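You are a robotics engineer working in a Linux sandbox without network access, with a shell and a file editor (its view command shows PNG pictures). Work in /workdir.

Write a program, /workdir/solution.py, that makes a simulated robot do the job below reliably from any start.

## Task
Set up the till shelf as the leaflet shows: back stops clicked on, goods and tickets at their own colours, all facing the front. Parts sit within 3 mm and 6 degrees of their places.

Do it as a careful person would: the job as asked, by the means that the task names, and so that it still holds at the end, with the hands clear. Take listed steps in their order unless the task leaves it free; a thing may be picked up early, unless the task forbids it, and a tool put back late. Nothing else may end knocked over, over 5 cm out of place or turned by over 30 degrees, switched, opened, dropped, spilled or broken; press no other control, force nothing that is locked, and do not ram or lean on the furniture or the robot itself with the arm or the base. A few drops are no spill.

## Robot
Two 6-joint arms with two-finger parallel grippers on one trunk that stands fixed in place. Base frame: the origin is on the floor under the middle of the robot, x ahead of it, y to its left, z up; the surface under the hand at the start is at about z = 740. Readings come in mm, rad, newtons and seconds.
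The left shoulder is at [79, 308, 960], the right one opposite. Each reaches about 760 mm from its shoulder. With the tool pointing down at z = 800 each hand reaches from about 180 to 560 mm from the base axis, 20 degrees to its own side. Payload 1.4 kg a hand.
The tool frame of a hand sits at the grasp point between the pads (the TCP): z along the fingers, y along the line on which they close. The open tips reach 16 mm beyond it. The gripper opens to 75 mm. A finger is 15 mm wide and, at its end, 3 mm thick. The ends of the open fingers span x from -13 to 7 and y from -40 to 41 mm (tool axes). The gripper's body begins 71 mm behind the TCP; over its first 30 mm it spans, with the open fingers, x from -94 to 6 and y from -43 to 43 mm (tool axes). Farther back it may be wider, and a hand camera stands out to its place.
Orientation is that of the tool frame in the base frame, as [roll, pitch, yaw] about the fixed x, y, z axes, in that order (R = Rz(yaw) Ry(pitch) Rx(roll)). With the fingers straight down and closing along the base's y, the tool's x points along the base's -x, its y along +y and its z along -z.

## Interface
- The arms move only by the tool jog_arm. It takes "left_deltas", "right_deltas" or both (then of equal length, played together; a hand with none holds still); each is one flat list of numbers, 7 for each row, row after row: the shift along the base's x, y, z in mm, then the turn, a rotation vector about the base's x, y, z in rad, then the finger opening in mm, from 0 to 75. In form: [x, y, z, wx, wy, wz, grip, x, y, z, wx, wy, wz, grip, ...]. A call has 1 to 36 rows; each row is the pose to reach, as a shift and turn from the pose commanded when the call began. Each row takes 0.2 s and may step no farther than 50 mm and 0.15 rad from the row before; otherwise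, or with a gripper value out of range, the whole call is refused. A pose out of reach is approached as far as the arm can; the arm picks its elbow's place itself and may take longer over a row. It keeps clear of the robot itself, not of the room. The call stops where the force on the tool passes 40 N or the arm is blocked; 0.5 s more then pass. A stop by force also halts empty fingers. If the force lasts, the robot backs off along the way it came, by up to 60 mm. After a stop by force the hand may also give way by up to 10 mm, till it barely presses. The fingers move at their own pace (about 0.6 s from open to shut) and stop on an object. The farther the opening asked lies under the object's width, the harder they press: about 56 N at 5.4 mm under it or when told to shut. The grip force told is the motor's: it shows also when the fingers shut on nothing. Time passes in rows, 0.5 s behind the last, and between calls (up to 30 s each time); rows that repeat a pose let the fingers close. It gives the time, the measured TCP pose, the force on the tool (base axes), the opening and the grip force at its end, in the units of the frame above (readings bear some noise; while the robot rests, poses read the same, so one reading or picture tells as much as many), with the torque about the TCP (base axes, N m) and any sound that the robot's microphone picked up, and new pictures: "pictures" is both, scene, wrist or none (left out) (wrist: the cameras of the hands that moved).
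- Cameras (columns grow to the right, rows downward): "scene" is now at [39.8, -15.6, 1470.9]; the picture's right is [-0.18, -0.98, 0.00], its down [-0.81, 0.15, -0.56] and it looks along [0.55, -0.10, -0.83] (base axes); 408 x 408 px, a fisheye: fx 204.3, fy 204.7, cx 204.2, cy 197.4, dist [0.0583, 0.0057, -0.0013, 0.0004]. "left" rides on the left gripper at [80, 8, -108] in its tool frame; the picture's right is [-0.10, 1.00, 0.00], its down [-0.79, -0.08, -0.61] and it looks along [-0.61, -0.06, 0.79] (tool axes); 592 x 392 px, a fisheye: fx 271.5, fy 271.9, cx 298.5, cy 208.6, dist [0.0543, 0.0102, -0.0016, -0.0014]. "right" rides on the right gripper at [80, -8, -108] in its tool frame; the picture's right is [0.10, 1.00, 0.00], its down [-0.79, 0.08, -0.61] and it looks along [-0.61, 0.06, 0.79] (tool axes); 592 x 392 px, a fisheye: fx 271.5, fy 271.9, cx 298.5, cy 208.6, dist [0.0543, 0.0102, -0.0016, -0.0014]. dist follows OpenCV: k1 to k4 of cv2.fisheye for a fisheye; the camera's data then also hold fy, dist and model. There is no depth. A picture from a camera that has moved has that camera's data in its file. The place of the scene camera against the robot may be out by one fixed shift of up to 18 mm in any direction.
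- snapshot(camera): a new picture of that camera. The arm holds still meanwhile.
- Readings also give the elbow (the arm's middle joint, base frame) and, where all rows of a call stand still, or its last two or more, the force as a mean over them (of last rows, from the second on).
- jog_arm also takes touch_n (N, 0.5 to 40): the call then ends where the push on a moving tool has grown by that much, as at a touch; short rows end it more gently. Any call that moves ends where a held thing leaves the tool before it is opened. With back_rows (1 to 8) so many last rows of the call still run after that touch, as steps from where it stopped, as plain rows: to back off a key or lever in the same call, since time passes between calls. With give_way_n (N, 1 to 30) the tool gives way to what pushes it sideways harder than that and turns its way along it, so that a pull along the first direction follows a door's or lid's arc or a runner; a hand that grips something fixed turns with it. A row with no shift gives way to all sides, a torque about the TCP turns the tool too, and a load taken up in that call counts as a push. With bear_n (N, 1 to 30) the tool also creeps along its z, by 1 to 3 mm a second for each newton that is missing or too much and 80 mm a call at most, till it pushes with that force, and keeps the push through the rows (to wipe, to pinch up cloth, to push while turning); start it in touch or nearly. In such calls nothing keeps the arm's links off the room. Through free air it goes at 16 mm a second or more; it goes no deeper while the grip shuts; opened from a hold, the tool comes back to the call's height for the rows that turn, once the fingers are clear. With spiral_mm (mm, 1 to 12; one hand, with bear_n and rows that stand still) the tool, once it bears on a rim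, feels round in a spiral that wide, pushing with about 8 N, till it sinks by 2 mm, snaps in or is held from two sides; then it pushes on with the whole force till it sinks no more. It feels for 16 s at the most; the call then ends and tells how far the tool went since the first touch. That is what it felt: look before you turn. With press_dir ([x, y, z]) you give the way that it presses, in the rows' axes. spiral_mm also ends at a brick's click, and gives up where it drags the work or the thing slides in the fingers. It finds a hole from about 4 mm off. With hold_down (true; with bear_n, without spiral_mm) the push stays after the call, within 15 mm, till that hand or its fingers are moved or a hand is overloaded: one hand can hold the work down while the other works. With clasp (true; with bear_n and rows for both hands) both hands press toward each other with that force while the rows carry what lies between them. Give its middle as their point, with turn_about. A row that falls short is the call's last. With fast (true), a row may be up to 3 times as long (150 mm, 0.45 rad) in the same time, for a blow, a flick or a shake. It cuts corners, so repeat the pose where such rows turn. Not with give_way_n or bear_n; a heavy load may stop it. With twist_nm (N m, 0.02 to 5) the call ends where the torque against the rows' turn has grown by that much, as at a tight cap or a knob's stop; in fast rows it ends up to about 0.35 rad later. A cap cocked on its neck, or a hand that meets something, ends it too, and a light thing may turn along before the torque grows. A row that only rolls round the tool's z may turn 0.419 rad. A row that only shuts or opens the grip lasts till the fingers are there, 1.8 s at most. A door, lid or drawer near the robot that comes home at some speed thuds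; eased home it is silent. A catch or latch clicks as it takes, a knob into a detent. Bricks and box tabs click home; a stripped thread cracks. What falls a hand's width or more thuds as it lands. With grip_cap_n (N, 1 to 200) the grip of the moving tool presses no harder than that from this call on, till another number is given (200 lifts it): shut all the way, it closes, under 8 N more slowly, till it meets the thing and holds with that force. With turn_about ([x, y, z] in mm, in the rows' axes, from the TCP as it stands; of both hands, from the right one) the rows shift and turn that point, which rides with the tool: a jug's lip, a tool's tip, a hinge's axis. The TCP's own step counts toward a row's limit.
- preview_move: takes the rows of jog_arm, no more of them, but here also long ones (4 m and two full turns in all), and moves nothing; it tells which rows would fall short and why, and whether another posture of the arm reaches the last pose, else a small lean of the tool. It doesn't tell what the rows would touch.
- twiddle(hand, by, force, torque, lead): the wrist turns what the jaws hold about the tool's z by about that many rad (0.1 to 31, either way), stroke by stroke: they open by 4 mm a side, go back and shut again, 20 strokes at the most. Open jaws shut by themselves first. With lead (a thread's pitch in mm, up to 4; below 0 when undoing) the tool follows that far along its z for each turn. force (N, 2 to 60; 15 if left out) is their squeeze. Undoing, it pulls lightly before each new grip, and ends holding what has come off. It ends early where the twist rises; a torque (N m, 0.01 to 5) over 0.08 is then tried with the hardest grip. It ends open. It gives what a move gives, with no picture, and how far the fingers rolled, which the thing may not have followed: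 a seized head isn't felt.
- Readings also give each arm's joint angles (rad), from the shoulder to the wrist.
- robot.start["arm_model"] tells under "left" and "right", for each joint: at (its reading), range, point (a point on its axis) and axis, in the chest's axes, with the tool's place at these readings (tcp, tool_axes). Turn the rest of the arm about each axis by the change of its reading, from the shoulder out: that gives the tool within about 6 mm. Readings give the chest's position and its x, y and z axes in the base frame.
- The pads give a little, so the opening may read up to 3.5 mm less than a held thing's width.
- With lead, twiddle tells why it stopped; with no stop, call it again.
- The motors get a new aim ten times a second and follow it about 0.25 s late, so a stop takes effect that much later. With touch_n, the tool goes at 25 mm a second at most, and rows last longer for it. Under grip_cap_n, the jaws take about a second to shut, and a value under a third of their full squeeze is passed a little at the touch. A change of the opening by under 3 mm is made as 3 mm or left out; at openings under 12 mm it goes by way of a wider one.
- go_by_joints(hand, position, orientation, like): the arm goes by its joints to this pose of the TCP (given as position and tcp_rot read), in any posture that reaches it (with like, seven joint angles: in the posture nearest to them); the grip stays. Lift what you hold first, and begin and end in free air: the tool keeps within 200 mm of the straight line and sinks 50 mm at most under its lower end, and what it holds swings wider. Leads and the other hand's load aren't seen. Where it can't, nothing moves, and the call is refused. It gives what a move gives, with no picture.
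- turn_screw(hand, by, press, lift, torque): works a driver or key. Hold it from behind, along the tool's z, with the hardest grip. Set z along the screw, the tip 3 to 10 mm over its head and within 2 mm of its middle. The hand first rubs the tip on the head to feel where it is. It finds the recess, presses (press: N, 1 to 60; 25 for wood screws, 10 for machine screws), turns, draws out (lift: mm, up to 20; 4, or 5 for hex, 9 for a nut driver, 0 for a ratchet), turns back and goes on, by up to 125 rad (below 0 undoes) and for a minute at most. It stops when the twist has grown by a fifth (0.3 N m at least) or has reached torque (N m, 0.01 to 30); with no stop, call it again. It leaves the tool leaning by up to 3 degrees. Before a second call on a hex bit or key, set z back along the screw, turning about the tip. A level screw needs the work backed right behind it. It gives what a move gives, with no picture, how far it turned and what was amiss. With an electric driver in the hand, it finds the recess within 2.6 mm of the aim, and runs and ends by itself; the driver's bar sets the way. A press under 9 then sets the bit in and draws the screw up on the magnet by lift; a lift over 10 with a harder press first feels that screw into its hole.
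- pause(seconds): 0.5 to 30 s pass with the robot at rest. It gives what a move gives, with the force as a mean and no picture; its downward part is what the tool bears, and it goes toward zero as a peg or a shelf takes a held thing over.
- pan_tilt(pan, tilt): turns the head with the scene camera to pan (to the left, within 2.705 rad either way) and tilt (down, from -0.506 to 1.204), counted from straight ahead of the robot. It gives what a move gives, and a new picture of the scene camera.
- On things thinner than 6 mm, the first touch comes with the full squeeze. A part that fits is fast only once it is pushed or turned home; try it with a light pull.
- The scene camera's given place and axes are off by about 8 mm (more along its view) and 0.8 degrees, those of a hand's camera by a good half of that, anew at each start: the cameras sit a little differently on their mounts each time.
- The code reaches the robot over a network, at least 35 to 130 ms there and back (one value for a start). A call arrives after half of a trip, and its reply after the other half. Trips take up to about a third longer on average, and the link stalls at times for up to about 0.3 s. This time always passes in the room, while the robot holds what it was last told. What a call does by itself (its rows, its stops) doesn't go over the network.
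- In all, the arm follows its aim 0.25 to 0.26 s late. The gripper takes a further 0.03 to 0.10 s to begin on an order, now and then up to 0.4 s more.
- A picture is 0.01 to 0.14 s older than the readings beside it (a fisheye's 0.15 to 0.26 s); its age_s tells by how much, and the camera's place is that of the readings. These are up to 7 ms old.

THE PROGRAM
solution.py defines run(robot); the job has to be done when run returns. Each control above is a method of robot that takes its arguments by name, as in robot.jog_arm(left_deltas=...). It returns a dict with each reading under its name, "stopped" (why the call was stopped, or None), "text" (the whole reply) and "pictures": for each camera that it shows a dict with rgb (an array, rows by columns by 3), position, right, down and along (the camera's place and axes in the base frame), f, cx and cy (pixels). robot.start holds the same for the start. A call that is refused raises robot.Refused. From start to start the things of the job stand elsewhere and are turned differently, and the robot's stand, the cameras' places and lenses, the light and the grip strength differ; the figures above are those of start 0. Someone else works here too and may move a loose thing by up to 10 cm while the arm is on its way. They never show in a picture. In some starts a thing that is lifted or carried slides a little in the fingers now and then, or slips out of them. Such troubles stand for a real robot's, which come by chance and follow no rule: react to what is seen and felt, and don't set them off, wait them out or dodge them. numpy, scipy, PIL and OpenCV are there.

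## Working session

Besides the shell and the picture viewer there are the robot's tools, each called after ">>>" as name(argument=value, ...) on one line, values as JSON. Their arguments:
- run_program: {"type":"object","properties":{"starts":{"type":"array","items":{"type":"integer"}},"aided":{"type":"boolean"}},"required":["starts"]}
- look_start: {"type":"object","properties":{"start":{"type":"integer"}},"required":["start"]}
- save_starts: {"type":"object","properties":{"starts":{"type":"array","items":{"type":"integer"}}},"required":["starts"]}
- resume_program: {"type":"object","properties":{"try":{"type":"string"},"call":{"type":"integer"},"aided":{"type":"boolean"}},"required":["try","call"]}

Start 0 reads:
time_s: 0.0
left_position: [290.9, 415.0, 960.3]
left_tcp_rot: [3.133, -0.027, -3.131]
left_contact_force: [-0.2, -0.9, -0.5]
left_wrist_torque: [-0.03, 0.01, 0.0]
left_opening: 75.0
left_gripper_force: 0.1
left_joint angles: [-0.389, 0.12, 0.0, 1.782, 1.26, 1.588, -0.377]
left_elbow: [108.0, 320.0, 1222.0]
right_position: [301.4, -254.0, 963.4]
right_tcp_rot: [3.133, -0.002, -3.133]
right_contact_force: [-0.2, 0.3, 1.6]
right_wrist_torque: [-0.01, -0.02, -0.01]
right_opening: 75.0
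right_gripper_force: 0.1
right_joint angles: [0.157, 0.068, 0.0, 1.822, 1.251, 1.562, 0.147]
right_elbow: [96.9, -293.9, 1223.0]
chest position: [-0.0, 0.0, 959.9]
chest axes: [[1.0, -0.0004, 0.0], [0.0004, 1.0, 0.0], [0.0, 0.0, 1.0]]
head pan, tilt: [-0.18, 0.974]
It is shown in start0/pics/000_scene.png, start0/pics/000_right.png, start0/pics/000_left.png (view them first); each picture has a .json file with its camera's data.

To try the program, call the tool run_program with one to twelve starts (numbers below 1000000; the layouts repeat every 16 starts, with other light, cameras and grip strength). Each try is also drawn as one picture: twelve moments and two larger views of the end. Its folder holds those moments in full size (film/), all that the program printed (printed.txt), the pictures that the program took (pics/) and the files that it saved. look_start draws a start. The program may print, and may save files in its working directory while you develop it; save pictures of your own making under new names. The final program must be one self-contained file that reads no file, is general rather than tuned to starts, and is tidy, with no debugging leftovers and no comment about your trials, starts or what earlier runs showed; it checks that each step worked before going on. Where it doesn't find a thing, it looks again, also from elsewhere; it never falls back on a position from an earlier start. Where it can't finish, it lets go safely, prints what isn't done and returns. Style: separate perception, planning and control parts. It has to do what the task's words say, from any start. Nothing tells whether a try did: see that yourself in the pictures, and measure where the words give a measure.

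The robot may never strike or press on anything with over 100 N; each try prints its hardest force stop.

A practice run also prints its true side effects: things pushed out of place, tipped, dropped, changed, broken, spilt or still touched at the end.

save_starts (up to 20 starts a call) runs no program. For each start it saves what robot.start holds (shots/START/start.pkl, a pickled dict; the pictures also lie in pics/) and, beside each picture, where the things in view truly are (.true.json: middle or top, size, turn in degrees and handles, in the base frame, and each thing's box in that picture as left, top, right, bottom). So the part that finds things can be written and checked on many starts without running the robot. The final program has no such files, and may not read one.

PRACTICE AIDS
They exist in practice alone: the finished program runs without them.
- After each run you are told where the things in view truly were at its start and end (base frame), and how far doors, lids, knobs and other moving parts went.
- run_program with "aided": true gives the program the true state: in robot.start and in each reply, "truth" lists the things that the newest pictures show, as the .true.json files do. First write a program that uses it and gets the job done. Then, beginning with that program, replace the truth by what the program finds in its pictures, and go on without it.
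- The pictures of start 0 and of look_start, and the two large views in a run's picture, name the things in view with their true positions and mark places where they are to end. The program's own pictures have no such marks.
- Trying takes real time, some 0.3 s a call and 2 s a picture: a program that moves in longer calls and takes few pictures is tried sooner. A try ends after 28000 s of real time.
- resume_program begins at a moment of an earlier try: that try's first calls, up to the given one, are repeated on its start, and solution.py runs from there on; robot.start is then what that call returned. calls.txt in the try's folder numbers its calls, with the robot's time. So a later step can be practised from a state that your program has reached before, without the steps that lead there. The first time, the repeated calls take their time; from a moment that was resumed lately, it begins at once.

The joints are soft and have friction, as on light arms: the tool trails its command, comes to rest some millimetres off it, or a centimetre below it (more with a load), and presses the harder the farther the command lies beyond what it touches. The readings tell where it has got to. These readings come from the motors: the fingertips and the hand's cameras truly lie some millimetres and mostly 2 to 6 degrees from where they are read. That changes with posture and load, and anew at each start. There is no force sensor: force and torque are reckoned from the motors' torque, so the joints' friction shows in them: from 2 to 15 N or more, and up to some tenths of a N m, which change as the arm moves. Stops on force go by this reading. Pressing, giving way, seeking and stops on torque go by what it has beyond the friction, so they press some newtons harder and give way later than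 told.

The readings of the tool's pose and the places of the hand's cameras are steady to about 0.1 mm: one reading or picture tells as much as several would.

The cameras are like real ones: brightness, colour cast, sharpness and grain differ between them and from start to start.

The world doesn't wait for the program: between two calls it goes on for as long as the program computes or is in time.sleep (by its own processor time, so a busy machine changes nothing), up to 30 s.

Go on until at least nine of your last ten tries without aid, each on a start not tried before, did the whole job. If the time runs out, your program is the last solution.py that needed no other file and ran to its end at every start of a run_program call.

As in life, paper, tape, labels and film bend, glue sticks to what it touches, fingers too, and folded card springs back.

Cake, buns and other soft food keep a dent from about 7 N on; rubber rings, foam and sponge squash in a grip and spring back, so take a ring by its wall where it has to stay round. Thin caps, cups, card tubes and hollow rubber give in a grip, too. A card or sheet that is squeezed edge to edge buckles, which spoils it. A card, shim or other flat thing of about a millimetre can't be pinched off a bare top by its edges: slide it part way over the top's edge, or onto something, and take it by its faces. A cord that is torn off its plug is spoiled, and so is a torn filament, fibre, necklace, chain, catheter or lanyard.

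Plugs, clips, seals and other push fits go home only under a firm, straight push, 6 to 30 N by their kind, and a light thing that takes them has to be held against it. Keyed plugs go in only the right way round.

```bash
cd /workdir; ls -laR . | head -50; nproc; python3 -c "import cv2, numpy, scipy; print(cv2.__version__, numpy.__version__, scipy.__version__)"; for f in start0/pics/*.json; do echo $f; cat $f; echo; done
```

```text
.:
total 16
drwxr-xr-x  4 agent agent 4096 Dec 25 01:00 .
drwxr-xr-x 22 root  root  4096 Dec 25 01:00 ..
drwxr-xr-x  2 agent agent 4096 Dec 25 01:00 pics
drwxr-xr-x  3 agent agent 4096 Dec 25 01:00 start0

./pics:
total 8
drwxr-xr-x 2 agent agent 4096 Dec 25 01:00 .
drwxr-xr-x 4 agent agent 4096 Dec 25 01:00 ..

./start0:
total 12
drwxr-xr-x 3 agent agent 4096 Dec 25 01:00 .
drwxr-xr-x 4 agent agent 4096 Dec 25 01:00 ..
drwxr-xr-x 2 agent agent 4096 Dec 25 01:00 pics

./start0/pics:
total 892
drwxr-xr-x 2 agent agent   4096 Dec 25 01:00 .
drwxr-xr-x 3 agent agent   4096 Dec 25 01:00 ..
-rw-r--r-- 1 agent agent    273 Jan  1  1970 000_left.json
-rw-r--r-- 1 agent agent 286672 Jan  1  1970 000_left.png
-rw-r--r-- 1 agent agent    274 Jan  1  1970 000_right.json
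-rw-r--r-- 1 agent agent 353354 Jan  1  1970 000_right.png
-rw-r--r-- 1 agent agent    272 Jan  1  1970 000_scene.json
-rw-r--r-- 1 agent agent 248771 Jan  1  1970 000_scene.png
2
4.12.0 2.3.5 1.16.1
start0/pics/000_left.json
{"position": [213.8, 421.6, 1069.9], "right": [0.0862, 0.9962, 0.0049], "down": [0.8035, -0.0725, 0.5908], "along": [0.589, -0.0472, -0.8068], "f": 271.5, "cx": 298.5, "cy": 208.6, "fy": 271.9, "dist": [0.0543, 0.0102, -0.0016, -0.0014], "model": "fisheye", "age_s": 0.181}
start0/pics/000_right.json
{"position": [221.1, -262.8, 1071.2], "right": [-0.1071, 0.9943, 0.0086], "down": [0.7873, 0.0796, 0.6115], "along": [0.6073, 0.0723, -0.7912], "f": 271.5, "cx": 298.5, "cy": 208.6, "fy": 271.9, "dist": [0.0543, 0.0102, -0.0016, -0.0014], "model": "fisheye", "age_s": 0.213}
start0/pics/000_scene.json
{"position": [39.8, -15.6, 1470.9], "right": [-0.1795, -0.9838, 0.0], "down": [-0.8141, 0.1486, -0.5614], "along": [0.5523, -0.1008, -0.8275], "f": 204.3, "cx": 204.2, "cy": 197.4, "fy": 204.7, "dist": [0.0583, 0.0057, -0.0013, 0.0004], "model": "fisheye", "age_s": 0.177}
```

View /workdir/start0/pics/000_scene.png

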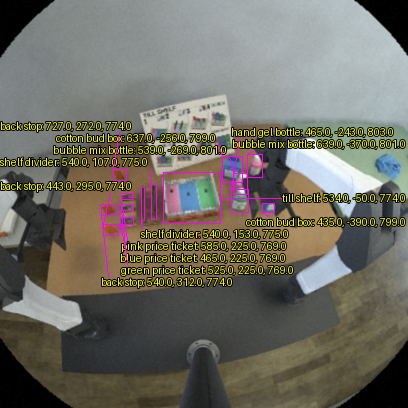

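View /workdir/start0/pics/000_right.png

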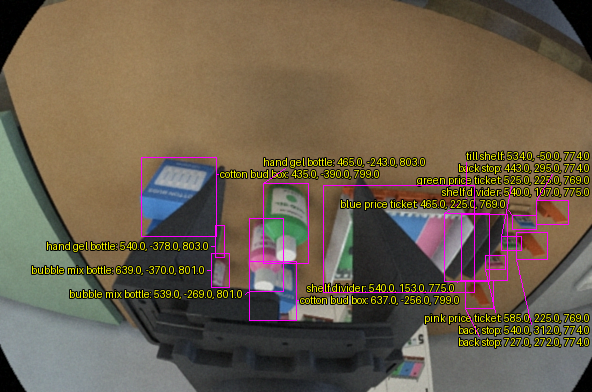

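View /workdir/start0/pics/000_left.png

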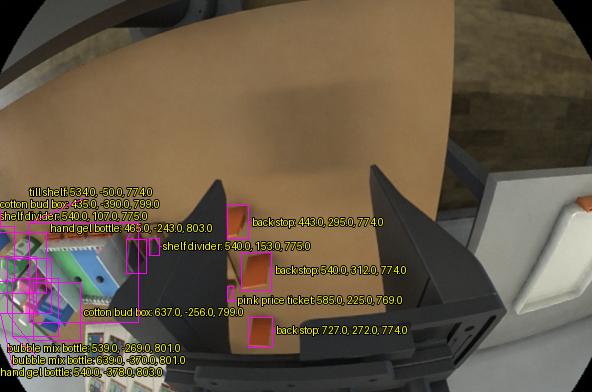

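>>> save_starts(starts=[0,1,2,3,4,5,6,7,8,9,10,11,12,13,14,15])

```text
shots/0: start.pkl, pics/000_scene.true.json, pics/000_right.true.json, pics/000_left.true.json
shots/1: start.pkl, pics/000_scene.true.json, pics/000_right.true.json, pics/000_left.true.json
shots/2: start.pkl, pics/000_scene.true.json, pics/000_right.true.json, pics/000_left.true.json
shots/3: start.pkl, pics/000_scene.true.json, pics/000_right.true.json, pics/000_left.true.json
shots/4: start.pkl, pics/000_scene.true.json, pics/000_right.true.json, pics/000_left.true.json
shots/5: start.pkl, pics/000_scene.true.json, pics/000_right.true.json, pics/000_left.true.json
shots/6: start.pkl, pics/000_scene.true.json, pics/000_right.true.json, pics/000_left.true.json
shots/7: start.pkl, pics/000_scene.true.json, pics/000_right.true.json, pics/000_left.true.json
shots/8: start.pkl, pics/000_scene.true.json, pics/000_right.true.json, pics/000_left.true.json
shots/9: start.pkl, pics/000_scene.true.json, pics/000_right.true.json, pics/000_left.true.json
shots/10: start.pkl, pics/000_scene.true.json, pics/000_right.true.json, pics/000_left.true.json
shots/11: start.pkl, pics/000_scene.true.json, pics/000_right.true.json, pics/000_left.true.json
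shots/12: start.pkl, pics/000_scene.true.json, pics/000_right.true.json, pics/000_left.true.json
shots/13: start.pkl, pics/000_scene.true.json, pics/000_right.true.json, pics/000_left.true.json
shots/14: start.pkl, pics/000_scene.true.json, pics/000_right.true.json, pics/000_left.true.json
shots/15: start.pkl, pics/000_scene.true.json, pics/000_right.true.json, pics/000_left.true.json
```

>>> look_start(start=1)

```text
time_s: 0.0
left_position: [297.3, 402.9, 962.3]
left_tcp_rot: [3.136, -0.021, -3.131]
left_contact_force: [-1.1, -0.8, 0.3]
left_wrist_torque: [0.03, 0.01, -0.03]
left_opening: 75.1
left_gripper_force: 0.2
left_joint angles: [-0.346, 0.122, 0.0, 1.768, 1.269, 1.583, -0.335]
left_elbow: [109.0, 318.0, 1222.0]
right_position: [317.7, -232.8, 963.7]
right_tcp_rot: [3.131, -0.002, -3.135]
right_contact_force: [-0.4, 0.2, 0.2]
right_wrist_torque: [0.0, 0.02, 0.02]
right_opening: 75.1
right_gripper_force: 0.0
right_joint angles: [0.215, 0.143, 0.0, 1.737, 1.262, 1.56, 0.208]
right_elbow: [116.2, -287.9, 1221.0]
chest position: [0.0, -0.0, 960.0]
chest axes: [[1.0, -0.0004, 0.0], [0.0004, 1.0, 0.0], [0.0, 0.0, 1.0]]
head pan, tilt: [-0.244, 0.628]
pictures: runs/002_start1/pics/000_scene.png, runs/002_start1/pics/000_right.png, runs/002_start1/pics/000_left.png
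```

```bash
cd /workdir; ls shots/0 shots/0/pics runs/*; cat shots/0/pics/000_scene.true.json; python3 -c "
import pickle
d=pickle.load(open('shots/0/start.pkl','rb'))
for k,v in d.items():
    if k!='pictures': print(k, v)
print({k:{a:(b.shape if a=='rgb' else b) for a,b in v.items()} for k,v in d['pictures'].items()})
"
```

```text
runs/002_start1:
pics

shots/0:
pics
start.pkl

shots/0/pics:
000_left.json
000_left.png
000_left.true.json
000_right.json
000_right.png
000_right.true.json
000_scene.json
000_scene.png
000_scene.true.json
{"time_s": 0.0, "things": [{"name": "shelf divider", "centre": [540.0, 153.0, 775.0], "size": [3.0, 166.0, 55.0], "yaw": -90.0, "tilt": 0, "foot_top_z": [748.0, 803.0], "box": [141, 187, 144, 220]}, {"name": "shelf divider", "centre": [540.0, 107.0, 775.0], "size": [3.0, 166.0, 55.0], "yaw": -90.0, "tilt": 0, "foot_top_z": [748.0, 803.0], "box": [151, 184, 156, 219]}, {"name": "bubble mix bottle", "centre": [539.0, -269.0, 801.0], "size": [50.0, 50.0, 122.0], "yaw": -85.0, "tilt": 0, "foot_top_z": [740.0, 862.0], "box": [233, 173, 247, 194]}, {"name": "bubble mix bottle", "centre": [639.0, -370.0, 801.0], "size": [50.0, 50.0, 122.0], "yaw": -102.0, "tilt": 0, "foot_top_z": [740.0, 862.0], "box": [247, 154, 262, 177]}, {"name": "pink price ticket", "centre": [585.0, 225.0, 769.0], "size": [48.0, 3.0, 42.0], "yaw": -90.0, "tilt": 0, "foot_top_z": [748.0, 790.0], "box": [121, 193, 133, 199]}, {"name": "cotton bud box", "centre": [637.0, -256.0, 799.0], "size": [77.0, 36.0, 118.0], "yaw": -115.0, "tilt": 0, "foot_top_z": [740.0, 858.0], "box": [222, 156, 242, 182]}, {"name": "cotton bud box", "centre": [435.0, -390.0, 799.0], "size": [77.0, 36.0, 118.0], "yaw": -98.0, "tilt": 0, "foot_top_z": [740.0, 858.0], "box": [262, 203, 274, 212]}, {"name":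 "blue price ticket", "centre": [465.0, 225.0, 769.0], "size": [48.0, 3.0, 42.0], "yaw": -90.0, "tilt": 0, "foot_top_z": [748.0, 790.0], "box": [120, 217, 133, 224]}, {"name": "hand gel bottle", "centre": [465.0, -243.0, 803.0], "size": [63.0, 38.0, 126.0], "yaw": -109.0, "tilt": 0, "foot_top_z": [740.0, 866.0], "box": [231, 189, 248, 212]}, {"name": "hand gel bottle", "centre": [540.0, -378.0, 803.0], "size": [63.0, 38.0, 126.0], "yaw": -106.0, "tilt": 0, "foot_top_z": [740.0, 866.0]}, {"name": "green price ticket", "centre": [525.0, 225.0, 769.0], "size": [48.0, 3.0, 42.0], "yaw": -90.0, "tilt": 0, "foot_top_z": [748.0, 790.0], "box": [121, 204, 133, 210]}, {"name": "back stop", "centre": [443.0, 295.0, 774.0], "size": [40.0, 23.0, 68.0], "yaw": -82.0, "tilt": 0, "foot_top_z": [740.0, 808.0], "box": [103, 224, 118, 235]}, {"name": "back stop", "centre": [540.0, 312.0, 774.0], "size": [40.0, 23.0, 68.0], "yaw": -81.0, "tilt": 0, "foot_top_z": [740.0, 808.0], "box": [101, 204, 116, 215]}, {"name": "back stop", "centre": [727.0, 272.0, 774.0], "size": [40.0, 23.0, 68.0], "yaw": -95.0, "tilt": 0, "foot_top_z": [740.0, 808.0], "box": [113, 169, 126, 180]}, {"name": "till shelf", "centre": [534.0, -50.0, 774.0], "size": [214.0, 185.0, 69.0], "yaw": -90.0, "tilt": 0, "foot_top_z": [740.0, 809.0], "box": [163, 172, 220, 223]}]}stopped None
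text time_s: 0.0
left_position: [290.9, 415.0, 960.3]
left_tcp_rot: [3.133, -0.027, -3.131]
left_contact_force: [-0.2, -0.9, -0.5]
left_wrist_torque: [-0.03, 0.01, 0.0]
left_opening: 75.0
left_gripper_force: 0.1
left_joint angles: [-0.389, 0.12, 0.0, 1.782, 1.26, 1.588, -0.377]
left_elbow: [108.0, 320.0, 1222.0]
right_position: [301.4, -254.0, 963.4]
right_tcp_rot: [3.133, -0.002, -3.133]
right_contact_force: [-0.2, 0.3, 1.6]
right_wrist_torque: [-0.01, -0.02, -0.01]
right_opening: 75.0
right_gripper_force: 0.1
right_joint angles: [0.157, 0.068, 0.0, 1.822, 1.251, 1.562, 0.147]
right_elbow: [96.9, -293.9, 1223.0]
chest position: [-0.0, 0.0, 959.9]
chest axes: [[1.0, -0.0004, 0.0], [0.0004, 1.0, 0.0], [0.0, 0.0, 1.0]]
head pan, tilt: [-0.18, 0.974]
time_s 0.0
left_position [290.9, 415.0, 960.3]
left_tcp_rot [3.133, -0.027, -3.131]
left_contact_force [-0.2, -0.9, -0.5]
left_wrist_torque [-0.03, 0.01, 0.0]
left_opening 75.0
left_gripper_force 0.1
left_joint angles [-0.389, 0.12, 0.0, 1.782, 1.26, 1.588, -0.377]
left_elbow [108.0, 320.0, 1222.0]
right_position [301.4, -254.0, 963.4]
right_tcp_rot [3.133, -0.002, -3.133]
right_contact_force [-0.2, 0.3, 1.6]
right_wrist_torque [-0.01, -0.02, -0.01]
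right_opening 75.0
right_gripper_force 0.1
right_joint angles [0.157, 0.068, 0.0, 1.822, 1.251, 1.562, 0.147]
right_elbow [96.9, -293.9, 1223.0]
chest position [-0.0, 0.0, 959.9]
chest axes [[1.0, -0.0004, 0.0], [0.0004, 1.0, 0.0], [0.0, 0.0, 1.0]]
head pan, tilt [-0.18, 0.974]
arm_model {'left': {'at': [-0.38903, 0.12078, 0.0, 1.78128, 1.2603, 1.58808, -0.37751], 'range': [[-2.58309, 3.01942], [-1.53589, 2.05949], [0.0, 0.0], [0.03491, 3.05433], [-1.53589, 1.53589], [0.03491, 3.10669], [-2.05949, 2.05949]], 'point': [[60.0, 300.0, -40.9], [78.5, 307.6, 0.0], [78.5, 307.6, 0.0], [108.0, 319.6, 262.1], [340.4, 414.9, 239.1], [375.5, 429.3, 164.3], [338.0, 414.6, 129.9]], 'axis': [[0.0, 0.0, -1.0], [-0.3793, 0.9253, 0.0], [0.0, 0.0, 0.0], [-0.3793, 0.9253, 0.0], [-0.3793, 0.9253, 0.0], [0.9251, 0.3793, -0.0207], [0.0256, -0.0081, 0.9996]], 'slides': [False, False, False, False, False, False, False], 'tcp': [290.7, 415.2, 0.0], 'tool_axes': [[-0.9996, -0.0116, 0.0255], [-0.0114, 0.9999, 0.0084], [-0.0256, 0.0081, -0.9996]]}, 'right': {'at': [0.15656, 0.06737, 0.0, 1.82282, 1.25158, 1.5612, 0.14696], 'range': [[-2.58309, 3.01942], [-1.53589, 2.05949], [0.0, 0.0], [0.03491, 3.05433], [-1.53589, 1.53589], [0.03491, 3.10669], [-2.05949, 2.05949]], 'point': [[60.0, -300.0, -40.9], [79.8, -296.9, 0.0], [79.8, -296.9, 0.0], [97.3, -294.1, 263.4], [345.7, -254.9, 243.4], [384.7, -248.7, 169.4], [345.6, -254.6, 134.1]], 'axis': [[0.0, 0.0, 1.0], [-0.1559, 0.9878, 0.0], [0.0, 0.0, 0.0], [-0.1559, 0.9878, 0.0], [-0.1559, 0.9878, 0.0], [-0.9878, -0.1559, 0.0003], [-0.0018, 0.0094, -1.0]], 'slides': [False, False, False, False, False, False, False], 'tcp': [301.4, -253.8, 3.2], 'tool_axes': [[-1.0, -0.0096, 0.0017], [-0.0096, 0.9999, 0.0094], [-0.0018, 0.0094, -1.0]]}}
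{'scene': {'position': array([  39.8,  -15.6, 1470.9]), 'right': array([-0.1795, -0.9838,  0.    ]), 'down': array([-0.8141,  0.1486, -0.5614]), 'along': array([ 0.5523, -0.1008, -0.8275]), 'f': 204.3, 'cx': 204.2, 'cy': 197.4, 'fy': 204.7, 'dist': array([ 0.0583,  0.0057, -0.0013,  0.0004]), 'model': 'fisheye', 'age_s': 0.177, 'rgb': (408, 408, 3)}, 'right': {'position': array([ 221.1, -262.8, 1071.2]), 'right': array([-0.1071,  0.9943,  0.0086]), 'down': array([0.7873, 0.0796, 0.6115]), 'along': array([ 0.6073,  0.0723, -0.7912]), 'f': 271.5, 'cx': 298.5, 'cy': 208.6, 'fy': 271.9, 'dist': array([ 0.0543,  0.0102, -0.0016, -0.0014]), 'model': 'fisheye', 'age_s': 0.213, 'rgb': (392, 592, 3)}, 'left': {'position': array([ 213.8,  421.6, 1069.9]), 'right': array([0.0862, 0.9962, 0.0049]), 'down': array([ 0.8035, -0.0725,  0.5908]), 'along': array([ 0.589 , -0.0472, -0.8068]), 'f': 271.5, 'cx': 298.5, 'cy': 208.6, 'fy': 271.9, 'dist': array([ 0.0543,  0.0102, -0.0016, -0.0014]), 'model': 'fisheye', 'age_s': 0.181, 'rgb': (392, 592, 3)}}
```

View /workdir/runs/002_start1/pics/000_scene.png

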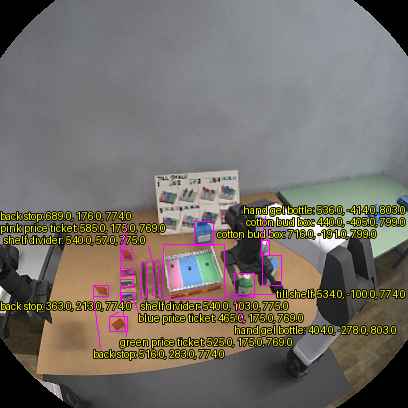

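```bash
cd /workdir; mkdir -p tmp; cat > show_truth.py <<'E'
import json,sys,glob
for s in range(16):
    T={}
    for c in ['scene','left','right']:
        for t in json.load(open(f'shots/{s}/pics/000_{c}.true.json'))['things']:
            T[(t['name'],tuple(t['centre']))]=t
    print('---',s)
    for k in sorted(T):
        t=T[k]; print('  ',t['name'],t['centre'],t['size'],t['yaw'],t['tilt'],t['foot_top_z'],{a:b for a,b in t.items() if a not in ('name','centre','size','yaw','tilt','foot_top_z','box')})
E
python3 show_truth.py
python3 -c "
from PIL import Image
im=Image.open('shots/0/pics/000_scene.png').crop((80,80,300,260)).resize((1320,1080),Image.LANCZOS); im.save('tmp/a.png')
"
```

```text
--- 0
   back stop [443.0, 295.0, 774.0] [40.0, 23.0, 68.0] -82.0 0 [740.0, 808.0] {}
   back stop [540.0, 312.0, 774.0] [40.0, 23.0, 68.0] -81.0 0 [740.0, 808.0] {}
   back stop [727.0, 272.0, 774.0] [40.0, 23.0, 68.0] -95.0 0 [740.0, 808.0] {}
   blue price ticket [465.0, 225.0, 769.0] [48.0, 3.0, 42.0] -90.0 0 [748.0, 790.0] {}
   bubble mix bottle [539.0, -269.0, 801.0] [50.0, 50.0, 122.0] -85.0 0 [740.0, 862.0] {}
   bubble mix bottle [639.0, -370.0, 801.0] [50.0, 50.0, 122.0] -102.0 0 [740.0, 862.0] {}
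   cotton bud box [435.0, -390.0, 799.0] [77.0, 36.0, 118.0] -98.0 0 [740.0, 858.0] {}
   cotton bud box [637.0, -256.0, 799.0] [77.0, 36.0, 118.0] -115.0 0 [740.0, 858.0] {}
   green price ticket [525.0, 225.0, 769.0] [48.0, 3.0, 42.0] -90.0 0 [748.0, 790.0] {}
   hand gel bottle [465.0, -243.0, 803.0] [63.0, 38.0, 126.0] -109.0 0 [740.0, 866.0] {}
   hand gel bottle [540.0, -378.0, 803.0] [63.0, 38.0, 126.0] -106.0 0 [740.0, 866.0] {}
   pink price ticket [585.0, 225.0, 769.0] [48.0, 3.0, 42.0] -90.0 0 [748.0, 790.0] {}
   shelf divider [540.0, 107.0, 775.0] [3.0, 166.0, 55.0] -90.0 0 [748.0, 803.0] {}
   shelf divider [540.0, 153.0, 775.0] [3.0, 166.0, 55.0] -90.0 0 [748.0, 803.0] {}
   till shelf [534.0, -50.0, 774.0] [214.0, 185.0, 69.0] -90.0 0 [740.0, 809.0] {}
--- 1
   back stop [363.0, 213.0, 774.0] [40.0, 23.0, 68.0] -60.0 0 [740.0, 808.0] {}
   back stop [516.0, 283.0, 774.0] [40.0, 23.0, 68.0] -106.0 0 [740.0, 808.0] {}
   back stop [689.0, 176.0, 774.0] [40.0, 23.0, 68.0] -105.0 0 [740.0, 808.0] {}
   blue price ticket [465.0, 175.0, 769.0] [48.0, 3.0, 42.0] -90.0 0 [748.0, 790.0] {}
   bubble mix bottle [561.0, -310.0, 801.0] [50.0, 50.0, 122.0] -85.0 0 [740.0, 862.0] {}
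   bubble mix bottle [690.0, -368.0, 801.0] [50.0, 50.0, 122.0] -86.0 0 [740.0, 862.0] {}
   cotton bud box [440.0, -405.0, 799.0] [77.0, 36.0, 118.0] -59.0 0 [740.0, 858.0] {}
   cotton bud box [716.0, -191.0, 799.0] [77.0, 36.0, 118.0] -89.0 0 [740.0, 858.0] {}
   green price ticket [525.0, 175.0, 769.0] [48.0, 3.0, 42.0] -90.0 0 [748.0, 790.0] {}
   hand gel bottle [404.0, -278.0, 803.0] [63.0, 38.0, 126.0] -114.0 0 [740.0, 866.0] {}
   hand gel bottle [536.0, -414.0, 803.0] [63.0, 38.0, 126.0] -83.0 0 [740.0, 866.0] {}
   pink price ticket [585.0, 175.0, 769.0] [48.0, 3.0, 42.0] -90.0 0 [748.0, 790.0] {}
   shelf divider [540.0, 57.0, 775.0] [3.0, 166.0, 55.0] -90.0 0 [748.0, 803.0] {}
   shelf divider [540.0, 103.0, 775.0] [3.0, 166.0, 55.0] -90.0 0 [748.0, 803.0] {}
   till shelf [534.0, -100.0, 774.0] [214.0, 185.0, 69.0] -90.0 0 [740.0, 809.0] {}
--- 2
   back stop [416.0, 265.0, 774.0] [40.0, 23.0, 68.0] -116.0 0 [740.0, 808.0] {}
   back stop [470.0, 326.0, 774.0] [40.0, 23.0, 68.0] -69.0 0 [740.0, 808.0] {}
   back stop [527.0, 330.0, 774.0] [40.0, 23.0, 68.0] -91.0 0 [740.0, 808.0] {}
   blue price ticket [465.0, 225.0, 769.0] [48.0, 3.0, 42.0] -90.0 0 [748.0, 790.0] {}
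   bubble mix bottle [561.0, -270.0, 801.0] [50.0, 50.0, 122.0] -88.0 0 [740.0, 862.0] {}
   bubble mix bottle [697.0, -371.0, 801.0] [50.0, 50.0, 122.0] -65.0 0 [740.0, 862.0] {}
   cotton bud box [440.0, -351.0, 799.0] [77.0, 36.0, 118.0] -53.0 0 [740.0, 858.0] {}
   cotton bud box [657.0, -275.0, 799.0] [77.0, 36.0, 118.0] -97.0 0 [740.0, 858.0] {}
   green price ticket [525.0, 225.0, 769.0] [48.0, 3.0, 42.0] -90.0 0 [748.0, 790.0] {}
   hand gel bottle [442.0, -249.0, 803.0] [63.0, 38.0, 126.0] -75.0 0 [740.0, 866.0] {}
   hand gel bottle [553.0, -380.0, 803.0] [63.0, 38.0, 126.0] -78.0 0 [740.0, 866.0] {}
   pink price ticket [585.0, 225.0, 769.0] [48.0, 3.0, 42.0] -90.0 0 [748.0, 790.0] {}
   shelf divider [540.0, 107.0, 775.0] [3.0, 166.0, 55.0] -90.0 0 [748.0, 803.0] {}
   shelf divider [540.0, 153.0, 775.0] [3.0, 166.0, 55.0] -90.0 0 [748.0, 803.0] {}
--- 3
   back stop [413.0, 235.0, 774.0] [40.0, 23.0, 68.0] -107.0 0 [740.0, 808.0] {}
   back stop [468.0, 316.0, 774.0] [40.0, 23.0, 68.0] -81.0 0 [740.0, 808.0] {}
   back stop [553.0, 365.0, 774.0] [40.0, 23.0, 68.0] -68.0 0 [740.0, 808.0] {}
   blue price ticket [465.0, 225.0, 769.0] [48.0, 3.0, 42.0] -90.0 0 [748.0, 790.0] {}
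   bubble mix bottle [544.0, -267.0, 801.0] [50.0, 50.0, 122.0] -92.0 0 [740.0, 862.0] {}
   bubble mix bottle [699.0, -362.0, 801.0] [50.0, 50.0, 122.0] -96.0 0 [740.0, 862.0] {}
   cotton bud box [441.0, -332.0, 799.0] [77.0, 36.0, 118.0] -103.0 0 [740.0, 858.0] {}
   cotton bud box [646.0, -242.0, 799.0] [77.0, 36.0, 118.0] -88.0 0 [740.0, 858.0] {}
   green price ticket [525.0, 225.0, 769.0] [48.0, 3.0, 42.0] -90.0 0 [748.0, 790.0] {}
   hand gel bottle [437.0, -227.0, 803.0] [63.0, 38.0, 126.0] -80.0 0 [740.0, 866.0] {}
   hand gel bottle [568.0, -348.0, 803.0] [63.0, 38.0, 126.0] -113.0 0 [740.0, 866.0] {}
   pink price ticket [585.0, 225.0, 769.0] [48.0, 3.0, 42.0] -90.0 0 [748.0, 790.0] {}
   shelf divider [540.0, 107.0, 775.0] [3.0, 166.0, 55.0] -90.0 0 [748.0, 803.0] {}
   shelf divider [540.0, 153.0, 775.0] [3.0, 166.0, 55.0] -90.0 0 [748.0, 803.0] {}
--- 4
   back stop [378.0, 145.0, 774.0] [40.0, 23.0, 68.0] -82.0 0 [740.0, 808.0] {}
   back stop [526.0, 270.0, 774.0] [40.0, 23.0, 68.0] -118.0 0 [740.0, 808.0] {}
   back stop [652.0, 191.0, 774.0] [40.0, 23.0, 68.0] -111.0 0 [740.0, 808.0] {}
   blue price ticket [465.0, 175.0, 769.0] [48.0, 3.0, 42.0] -90.0 0 [748.0, 790.0] {}
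   bubble mix bottle [541.0, -256.0, 801.0] [50.0, 50.0, 122.0] -105.0 0 [740.0, 862.0] {}
   bubble mix bottle [613.0, -427.0, 801.0] [50.0, 50.0, 122.0] -89.0 0 [740.0, 862.0] {}
   cotton bud box [407.0, -390.0, 799.0] [77.0, 36.0, 118.0] -114.0 0 [740.0, 858.0] {}
   cotton bud box [668.0, -320.0, 799.0] [77.0, 36.0, 118.0] -97.0 0 [740.0, 858.0] {}
   green price ticket [525.0, 175.0, 769.0] [48.0, 3.0, 42.0] -90.0 0 [748.0, 790.0] {}
   hand gel bottle [424.0, -277.0, 803.0] [63.0, 38.0, 126.0] -63.0 0 [740.0, 866.0] {}
   hand gel bottle [541.0, -445.0, 803.0] [63.0, 38.0, 126.0] -102.0 0 [740.0, 866.0] {}
   pink price ticket [585.0, 175.0, 769.0] [48.0, 3.0, 42.0] -90.0 0 [748.0, 790.0] {}
   shelf divider [540.0, 57.0, 775.0] [3.0, 166.0, 55.0] -90.0 0 [748.0, 803.0] {}
   shelf divider [540.0, 103.0, 775.0] [3.0, 166.0, 55.0] -90.0 0 [748.0, 803.0] {}
--- 5
   back stop [332.0, 690.0, 774.0] [40.0, 23.0, 68.0] -115.0 0 [740.0, 808.0] {}
   back stop [605.0, 558.0, 774.0] [40.0, 23.0, 68.0] -56.0 0 [740.0, 808.0] {}
   back stop [647.0, 643.0, 774.0] [40.0, 23.0, 68.0] -59.0 0 [740.0, 808.0] {}
   blue price ticket [415.0, 575.0, 769.0] [48.0, 3.0, 42.0] -90.0 0 [748.0, 790.0] {}
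   bubble mix bottle [490.0, 143.0, 801.0] [50.0, 50.0, 122.0] -100.0 0 [740.0, 862.0] {}
   bubble mix bottle [667.0, -4.0, 801.0] [50.0, 50.0, 122.0] -93.0 0 [740.0, 862.0] {}
   cotton bud box [481.0, 22.0, 799.0] [77.0, 36.0, 118.0] -69.0 0 [740.0, 858.0] {}
   cotton bud box [655.0, 231.0, 799.0] [77.0, 36.0, 118.0] -66.0 0 [740.0, 858.0] {}
   green price ticket [475.0, 575.0, 769.0] [48.0, 3.0, 42.0] -90.0 0 [748.0, 790.0] {}
   hand gel bottle [305.0, 195.0, 803.0] [63.0, 38.0, 126.0] -64.0 0 [740.0, 866.0] {}
   hand gel bottle [401.0, 116.0, 803.0] [63.0, 38.0, 126.0] -103.0 0 [740.0, 866.0] {}
   pink price ticket [535.0, 575.0, 769.0] [48.0, 3.0, 42.0] -90.0 0 [748.0, 790.0] {}
   shelf divider [490.0, 457.0, 775.0] [3.0, 166.0, 55.0] -90.0 0 [748.0, 803.0] {}
   shelf divider [490.0, 503.0, 775.0] [3.0, 166.0, 55.0] -90.0 0 [748.0, 803.0] {}
   till shelf [484.0, 300.0, 774.0] [214.0, 185.0, 69.0] -90.0 0 [740.0, 809.0] {}
--- 6
   back stop [354.0, 675.0, 774.0] [40.0, 23.0, 68.0] -73.0 0 [740.0, 808.0] {}
   back stop [567.0, 706.0, 774.0] [40.0, 23.0, 68.0] -98.0 0 [740.0, 808.0] {}
   back stop [604.0, 584.0, 774.0] [40.0, 23.0, 68.0] -87.0 0 [740.0, 808.0] {}
   blue price ticket [415.0, 575.0, 769.0] [48.0, 3.0, 42.0] -90.0 0 [748.0, 790.0] {}
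   bubble mix bottle [490.0, 137.0, 801.0] [50.0, 50.0, 122.0] -86.0 0 [740.0, 862.0] {}
   bubble mix bottle [680.0, 10.0, 801.0] [50.0, 50.0, 122.0] -80.0 0 [740.0, 862.0] {}
   cotton bud box [296.0, 85.0, 799.0] [77.0, 36.0, 118.0] -101.0 0 [740.0, 858.0] {}
   cotton bud box [593.0, 100.0, 799.0] [77.0, 36.0, 118.0] -80.0 0 [740.0, 858.0] {}
   green price ticket [475.0, 575.0, 769.0] [48.0, 3.0, 42.0] -90.0 0 [748.0, 790.0] {}
   hand gel bottle [387.0, 107.0, 803.0] [63.0, 38.0, 126.0] -96.0 0 [740.0, 866.0] {}
   hand gel bottle [524.0, 35.0, 803.0] [63.0, 38.0, 126.0] -96.0 0 [740.0, 866.0] {}
   pink price ticket [535.0, 575.0, 769.0] [48.0, 3.0, 42.0] -90.0 0 [748.0, 790.0] {}
   shelf divider [490.0, 457.0, 775.0] [3.0, 166.0, 55.0] -90.0 0 [748.0, 803.0] {}
   shelf divider [490.0, 503.0, 775.0] [3.0, 166.0, 55.0] -90.0 0 [748.0, 803.0] {}
   till shelf [484.0, 300.0, 774.0] [214.0, 185.0, 69.0] -90.0 0 [740.0, 809.0] {}
--- 7
   back stop [403.0, 289.0, 774.0] [40.0, 23.0, 68.0] -114.0 0 [740.0, 808.0] {}
   back stop [528.0, 320.0, 774.0] [40.0, 23.0, 68.0] -74.0 0 [740.0, 808.0] {}
   back stop [619.0, 328.0, 774.0] [40.0, 23.0, 68.0] -110.0 0 [740.0, 808.0] {}
   blue price ticket [465.0, 225.0, 769.0] [48.0, 3.0, 42.0] -90.0 0 [748.0, 790.0] {}
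   bubble mix bottle [535.0, -234.0, 801.0] [50.0, 50.0, 122.0] -73.0 0 [740.0, 862.0] {}
   bubble mix bottle [663.0, -373.0, 801.0] [50.0, 50.0, 122.0] -106.0 0 [740.0, 862.0] {}
   cotton bud box [442.0, -386.0, 799.0] [77.0, 36.0, 118.0] -60.0 0 [740.0, 858.0] {}
   cotton bud box [602.0, -255.0, 799.0] [77.0, 36.0, 118.0] -89.0 0 [740.0, 858.0] {}
   green price ticket [525.0, 225.0, 769.0] [48.0, 3.0, 42.0] -90.0 0 [748.0, 790.0] {}
   hand gel bottle [445.0, -230.0, 803.0] [63.0, 38.0, 126.0] -88.0 0 [740.0, 866.0] {}
   hand gel bottle [532.0, -363.0, 803.0] [63.0, 38.0, 126.0] -70.0 0 [740.0, 866.0] {}
   pink price ticket [585.0, 225.0, 769.0] [48.0, 3.0, 42.0] -90.0 0 [748.0, 790.0] {}
   shelf divider [540.0, 107.0, 775.0] [3.0, 166.0, 55.0] -90.0 0 [748.0, 803.0] {}
   shelf divider [540.0, 153.0, 775.0] [3.0, 166.0, 55.0] -90.0 0 [748.0, 803.0] {}
   till shelf [534.0, -50.0, 774.0] [214.0, 185.0, 69.0] -90.0 0 [740.0, 809.0] {}
--- 8
   back stop [363.0, 250.0, 774.0] [40.0, 23.0, 68.0] -121.0 0 [740.0, 808.0] {}
   back stop [412.0, 185.0, 774.0] [40.0, 23.0, 68.0] -59.0 0 [740.0, 808.0] {}
   back stop [712.0, 273.0, 774.0] [40.0, 23.0, 68.0] -76.0 0 [740.0, 808.0] {}
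   blue price ticket [465.0, 225.0, 769.0] [48.0, 3.0, 42.0] -90.0 0 [748.0, 790.0] {}
   bubble mix bottle [533.0, -247.0, 801.0] [50.0, 50.0, 122.0] -88.0 0 [740.0, 862.0] {}
   bubble mix bottle [638.0, -394.0, 801.0] [50.0, 50.0, 122.0] -98.0 0 [740.0, 862.0] {}
   cotton bud box [341.0, -299.0, 799.0] [77.0, 36.0, 118.0] -75.0 0 [740.0, 858.0] {}
   cotton bud box [652.0, -228.0, 799.0] [77.0, 36.0, 118.0] -78.0 0 [740.0, 858.0] {}
   green price ticket [525.0, 225.0, 769.0] [48.0, 3.0, 42.0] -90.0 0 [748.0, 790.0] {}
   hand gel bottle [461.0, -219.0, 803.0] [63.0, 38.0, 126.0] -102.0 0 [740.0, 866.0] {}
   hand gel bottle [552.0, -341.0, 803.0] [63.0, 38.0, 126.0] -100.0 0 [740.0, 866.0] {}
   pink price ticket [585.0, 225.0, 769.0] [48.0, 3.0, 42.0] -90.0 0 [748.0, 790.0] {}
   shelf divider [540.0, 107.0, 775.0] [3.0, 166.0, 55.0] -90.0 0 [748.0, 803.0] {}
   shelf divider [540.0, 153.0, 775.0] [3.0, 166.0, 55.0] -90.0 0 [748.0, 803.0] {}
--- 9
   back stop [474.0, 364.0, 774.0] [40.0, 23.0, 68.0] -112.0 0 [740.0, 808.0] {}
   back stop [524.0, 324.0, 774.0] [40.0, 23.0, 68.0] -77.0 0 [740.0, 808.0] {}
   back stop [723.0, 198.0, 774.0] [40.0, 23.0, 68.0] -84.0 0 [740.0, 808.0] {}
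   blue price ticket [465.0, 225.0, 769.0] [48.0, 3.0, 42.0] -90.0 0 [748.0, 790.0] {}
   bubble mix bottle [562.0, -242.0, 801.0] [50.0, 50.0, 122.0] -106.0 0 [740.0, 862.0] {}
   bubble mix bottle [747.0, -284.0, 801.0] [50.0, 50.0, 122.0] -100.0 0 [740.0, 862.0] {}
   cotton bud box [405.0, -376.0, 799.0] [77.0, 36.0, 118.0] -69.0 0 [740.0, 858.0] {}
   cotton bud box [709.0, -181.0, 799.0] [77.0, 36.0, 118.0] -89.0 0 [740.0, 858.0] {}
   green price ticket [525.0, 225.0, 769.0] [48.0, 3.0, 42.0] -90.0 0 [748.0, 790.0] {}
   hand gel bottle [431.0, -244.0, 803.0] [63.0, 38.0, 126.0] -80.0 0 [740.0, 866.0] {}
   hand gel bottle [538.0, -337.0, 803.0] [63.0, 38.0, 126.0] -71.0 0 [740.0, 866.0] {}
   pink price ticket [585.0, 225.0, 769.0] [48.0, 3.0, 42.0] -90.0 0 [748.0, 790.0] {}
   shelf divider [540.0, 107.0, 775.0] [3.0, 166.0, 55.0] -90.0 0 [748.0, 803.0] {}
   shelf divider [540.0, 153.0, 775.0] [3.0, 166.0, 55.0] -90.0 0 [748.0, 803.0] {}
   till shelf [534.0, -50.0, 774.0] [214.0, 185.0, 69.0] -90.0 0 [740.0, 809.0] {}
--- 10
   back stop [301.0, 661.0, 774.0] [40.0, 23.0, 68.0] -122.0 0 [740.0, 808.0] {}
   back stop [352.0, 654.0, 774.0] [40.0, 23.0, 68.0] -88.0 0 [740.0, 808.0] {}
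   back stop [634.0, 689.0, 774.0] [40.0, 23.0, 68.0] -92.0 0 [740.0, 808.0] {}
   blue price ticket [415.0, 575.0, 769.0] [48.0, 3.0, 42.0] -90.0 0 [748.0, 790.0] {}
   bubble mix bottle [509.0, 84.0, 801.0] [50.0, 50.0, 122.0] -106.0 0 [740.0, 862.0] {}
   bubble mix bottle [620.0, -3.0, 801.0] [50.0, 50.0, 122.0] -71.0 0 [740.0, 862.0] {}
   cotton bud box [409.0, 113.0, 799.0] [77.0, 36.0, 118.0] -68.0 0 [740.0, 858.0] {}
   cotton bud box [589.0, 131.0, 799.0] [77.0, 36.0, 118.0] -93.0 0 [740.0, 858.0] {}
   green price ticket [475.0, 575.0, 769.0] [48.0, 3.0, 42.0] -90.0 0 [748.0, 790.0] {}
   hand gel bottle [324.0, 158.0, 803.0] [63.0, 38.0, 126.0] -126.0 0 [740.0, 866.0] {}
   hand gel bottle [490.0, 0.0, 803.0] [63.0, 38.0, 126.0] -73.0 0 [740.0, 866.0] {}
   pink price ticket [535.0, 575.0, 769.0] [48.0, 3.0, 42.0] -90.0 0 [748.0, 790.0] {}
   shelf divider [490.0, 457.0, 775.0] [3.0, 166.0, 55.0] -90.0 0 [748.0, 803.0] {}
   shelf divider [490.0, 503.0, 775.0] [3.0, 166.0, 55.0] -90.0 0 [748.0, 803.0] {}
--- 11
   back stop [365.0, 272.0, 774.0] [40.0, 23.0, 68.0] -91.0 0 [740.0, 808.0] {}
   back stop [518.0, 313.0, 774.0] [40.0, 23.0, 68.0] -78.0 0 [740.0, 808.0] {}
   back stop [653.0, 254.0, 774.0] [40.0, 23.0, 68.0] -124.0 0 [740.0, 808.0] {}
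   blue price ticket [465.0, 225.0, 769.0] [48.0, 3.0, 42.0] -90.0 0 [748.0, 790.0] {}
   bubble mix bottle [538.0, -263.0, 801.0] [50.0, 50.0, 122.0] -69.0 0 [740.0, 862.0] {}
   bubble mix bottle [668.0, -326.0, 801.0] [50.0, 50.0, 122.0] -96.0 0 [740.0, 862.0] {}
   cotton bud box [451.0, -370.0, 799.0] [77.0, 36.0, 118.0] -51.0 0 [740.0, 858.0] {}
   cotton bud box [650.0, -231.0, 799.0] [77.0, 36.0, 118.0] -71.0 0 [740.0, 858.0] {}
   green price ticket [525.0, 225.0, 769.0] [48.0, 3.0, 42.0] -90.0 0 [748.0, 790.0] {}
   hand gel bottle [454.0, -224.0, 803.0] [63.0, 38.0, 126.0] -71.0 0 [740.0, 866.0] {}
   hand gel bottle [567.0, -385.0, 803.0] [63.0, 38.0, 126.0] -90.0 0 [740.0, 866.0] {}
   pink price ticket [585.0, 225.0, 769.0] [48.0, 3.0, 42.0] -90.0 0 [748.0, 790.0] {}
   shelf divider [540.0, 107.0, 775.0] [3.0, 166.0, 55.0] -90.0 0 [748.0, 803.0] {}
   shelf divider [540.0, 153.0, 775.0] [3.0, 166.0, 55.0] -90.0 0 [748.0, 803.0] {}
--- 12
   back stop [358.0, 299.0, 774.0] [40.0, 23.0, 68.0] -99.0 0 [740.0, 808.0] {}
   back stop [520.0, 322.0, 774.0] [40.0, 23.0, 68.0] -75.0 0 [740.0, 808.0] {}
   back stop [722.0, 224.0, 774.0] [40.0, 23.0, 68.0] -67.0 0 [740.0, 808.0] {}
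   blue price ticket [465.0, 225.0, 769.0] [48.0, 3.0, 42.0] -90.0 0 [748.0, 790.0] {}
   bubble mix bottle [553.0, -204.0, 801.0] [50.0, 50.0, 122.0] -99.0 0 [740.0, 862.0] {}
   bubble mix bottle [639.0, -338.0, 801.0] [50.0, 50.0, 122.0] -66.0 0 [740.0, 862.0] {}
   cotton bud box [445.0, -355.0, 799.0] [77.0, 36.0, 118.0] -67.0 0 [740.0, 858.0] {}
   cotton bud box [662.0, -245.0, 799.0] [77.0, 36.0, 118.0] -106.0 0 [740.0, 858.0] {}
   green price ticket [525.0, 225.0, 769.0] [48.0, 3.0, 42.0] -90.0 0 [748.0, 790.0] {}
   hand gel bottle [454.0, -237.0, 803.0] [63.0, 38.0, 126.0] -105.0 0 [740.0, 866.0] {}
   hand gel bottle [560.0, -389.0, 803.0] [63.0, 38.0, 126.0] -89.0 0 [740.0, 866.0] {}
   pink price ticket [585.0, 225.0, 769.0] [48.0, 3.0, 42.0] -90.0 0 [748.0, 790.0] {}
   shelf divider [540.0, 107.0, 775.0] [3.0, 166.0, 55.0] -90.0 0 [748.0, 803.0] {}
   shelf divider [540.0, 153.0, 775.0] [3.0, 166.0, 55.0] -90.0 0 [748.0, 803.0] {}
   till shelf [534.0, -50.0, 774.0] [214.0, 185.0, 69.0] -90.0 0 [740.0, 809.0] {}
--- 13
   back stop [430.0, 353.0, 774.0] [40.0, 23.0, 68.0] -92.0 0 [740.0, 808.0] {}
   back stop [486.0, 303.0, 774.0] [40.0, 23.0, 68.0] -86.0 0 [740.0, 808.0] {}
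   back stop [672.0, 178.0, 774.0] [40.0, 23.0, 68.0] -93.0 0 [740.0, 808.0] {}
   blue price ticket [465.0, 225.0, 769.0] [48.0, 3.0, 42.0] -90.0 0 [748.0, 790.0] {}
   bubble mix bottle [558.0, -218.0, 801.0] [50.0, 50.0, 122.0] -117.0 0 [740.0, 862.0] {}
   bubble mix bottle [638.0, -377.0, 801.0] [50.0, 50.0, 122.0] -101.0 0 [740.0, 862.0] {}
   cotton bud box [443.0, -359.0, 799.0] [77.0, 36.0, 118.0] -80.0 0 [740.0, 858.0] {}
   cotton bud box [666.0, -246.0, 799.0] [77.0, 36.0, 118.0] -95.0 0 [740.0, 858.0] {}
   green price ticket [525.0, 225.0, 769.0] [48.0, 3.0, 42.0] -90.0 0 [748.0, 790.0] {}
   hand gel bottle [454.0, -223.0, 803.0] [63.0, 38.0, 126.0] -80.0 0 [740.0, 866.0] {}
   hand gel bottle [537.0, -302.0, 803.0] [63.0, 38.0, 126.0] -80.0 0 [740.0, 866.0] {}
   pink price ticket [585.0, 225.0, 769.0] [48.0, 3.0, 42.0] -90.0 0 [748.0, 790.0] {}
   shelf divider [540.0, 107.0, 775.0] [3.0, 166.0, 55.0] -90.0 0 [748.0, 803.0] {}
   shelf divider [540.0, 153.0, 775.0] [3.0, 166.0, 55.0] -90.0 0 [748.0, 803.0] {}
   till shelf [534.0, -50.0, 774.0] [214.0, 185.0, 69.0] -90.0 0 [740.0, 809.0] {}
--- 14
   back stop [441.0, 268.0, 774.0] [40.0, 23.0, 68.0] -61.0 0 [740.0, 808.0] {}
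   back stop [505.0, 255.0, 774.0] [40.0, 23.0, 68.0] -72.0 0 [740.0, 808.0] {}
   back stop [625.0, 241.0, 774.0] [40.0, 23.0, 68.0] -129.0 0 [740.0, 808.0] {}
   blue price ticket [465.0, 175.0, 769.0] [48.0, 3.0, 42.0] -90.0 0 [748.0, 790.0] {}
   bubble mix bottle [566.0, -305.0, 801.0] [50.0, 50.0, 122.0] -105.0 0 [740.0, 862.0] {}
   bubble mix bottle [703.0, -393.0, 801.0] [50.0, 50.0, 122.0] -103.0 0 [740.0, 862.0] {}
   cotton bud box [385.0, -402.0, 799.0] [77.0, 36.0, 118.0] -85.0 0 [740.0, 858.0] {}
   cotton bud box [685.0, -215.0, 799.0] [77.0, 36.0, 118.0] -125.0 0 [740.0, 858.0] {}
   green price ticket [525.0, 175.0, 769.0] [48.0, 3.0, 42.0] -90.0 0 [748.0, 790.0] {}
   hand gel bottle [431.0, -265.0, 803.0] [63.0, 38.0, 126.0] -128.0 0 [740.0, 866.0] {}
   hand gel bottle [548.0, -446.0, 803.0] [63.0, 38.0, 126.0] -118.0 0 [740.0, 866.0] {}
   pink price ticket [585.0, 175.0, 769.0] [48.0, 3.0, 42.0] -90.0 0 [748.0, 790.0] {}
   shelf divider [540.0, 57.0, 775.0] [3.0, 166.0, 55.0] -90.0 0 [748.0, 803.0] {}
   shelf divider [540.0, 103.0, 775.0] [3.0, 166.0, 55.0] -90.0 0 [748.0, 803.0] {}
   till shelf [534.0, -100.0, 774.0] [214.0, 185.0, 69.0] -90.0 0 [740.0, 809.0] {}
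--- 15
   back stop [291.0, 552.0, 774.0] [40.0, 23.0, 68.0] -91.0 0 [740.0, 808.0] {}
   back stop [347.0, 645.0, 774.0] [40.0, 23.0, 68.0] -57.0 0 [740.0, 808.0] {}
   back stop [557.0, 642.0, 774.0] [40.0, 23.0, 68.0] -98.0 0 [740.0, 808.0] {}
   blue price ticket [415.0, 575.0, 769.0] [48.0, 3.0, 42.0] -90.0 0 [748.0, 790.0] {}
   bubble mix bottle [492.0, 131.0, 801.0] [50.0, 50.0, 122.0] -93.0 0 [740.0, 862.0] {}
   bubble mix bottle [630.0, -12.0, 801.0] [50.0, 50.0, 122.0] -104.0 0 [740.0, 862.0] {}
   cotton bud box [320.0, 84.0, 799.0] [77.0, 36.0, 118.0] -99.0 0 [740.0, 858.0] {}
   cotton bud box [574.0, 87.0, 799.0] [77.0, 36.0, 118.0] -129.0 0 [740.0, 858.0] {}
   green price ticket [475.0, 575.0, 769.0] [48.0, 3.0, 42.0] -90.0 0 [748.0, 790.0] {}
   hand gel bottle [403.0, 117.0, 803.0] [63.0, 38.0, 126.0] -113.0 0 [740.0, 866.0] {}
   hand gel bottle [513.0, -35.0, 803.0] [63.0, 38.0, 126.0] -120.0 0 [740.0, 866.0] {}
   pink price ticket [535.0, 575.0, 769.0] [48.0, 3.0, 42.0] -90.0 0 [748.0, 790.0] {}
   shelf divider [490.0, 457.0, 775.0] [3.0, 166.0, 55.0] -90.0 0 [748.0, 803.0] {}
   shelf divider [490.0, 503.0, 775.0] [3.0, 166.0, 55.0] -90.0 0 [748.0, 803.0] {}
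```

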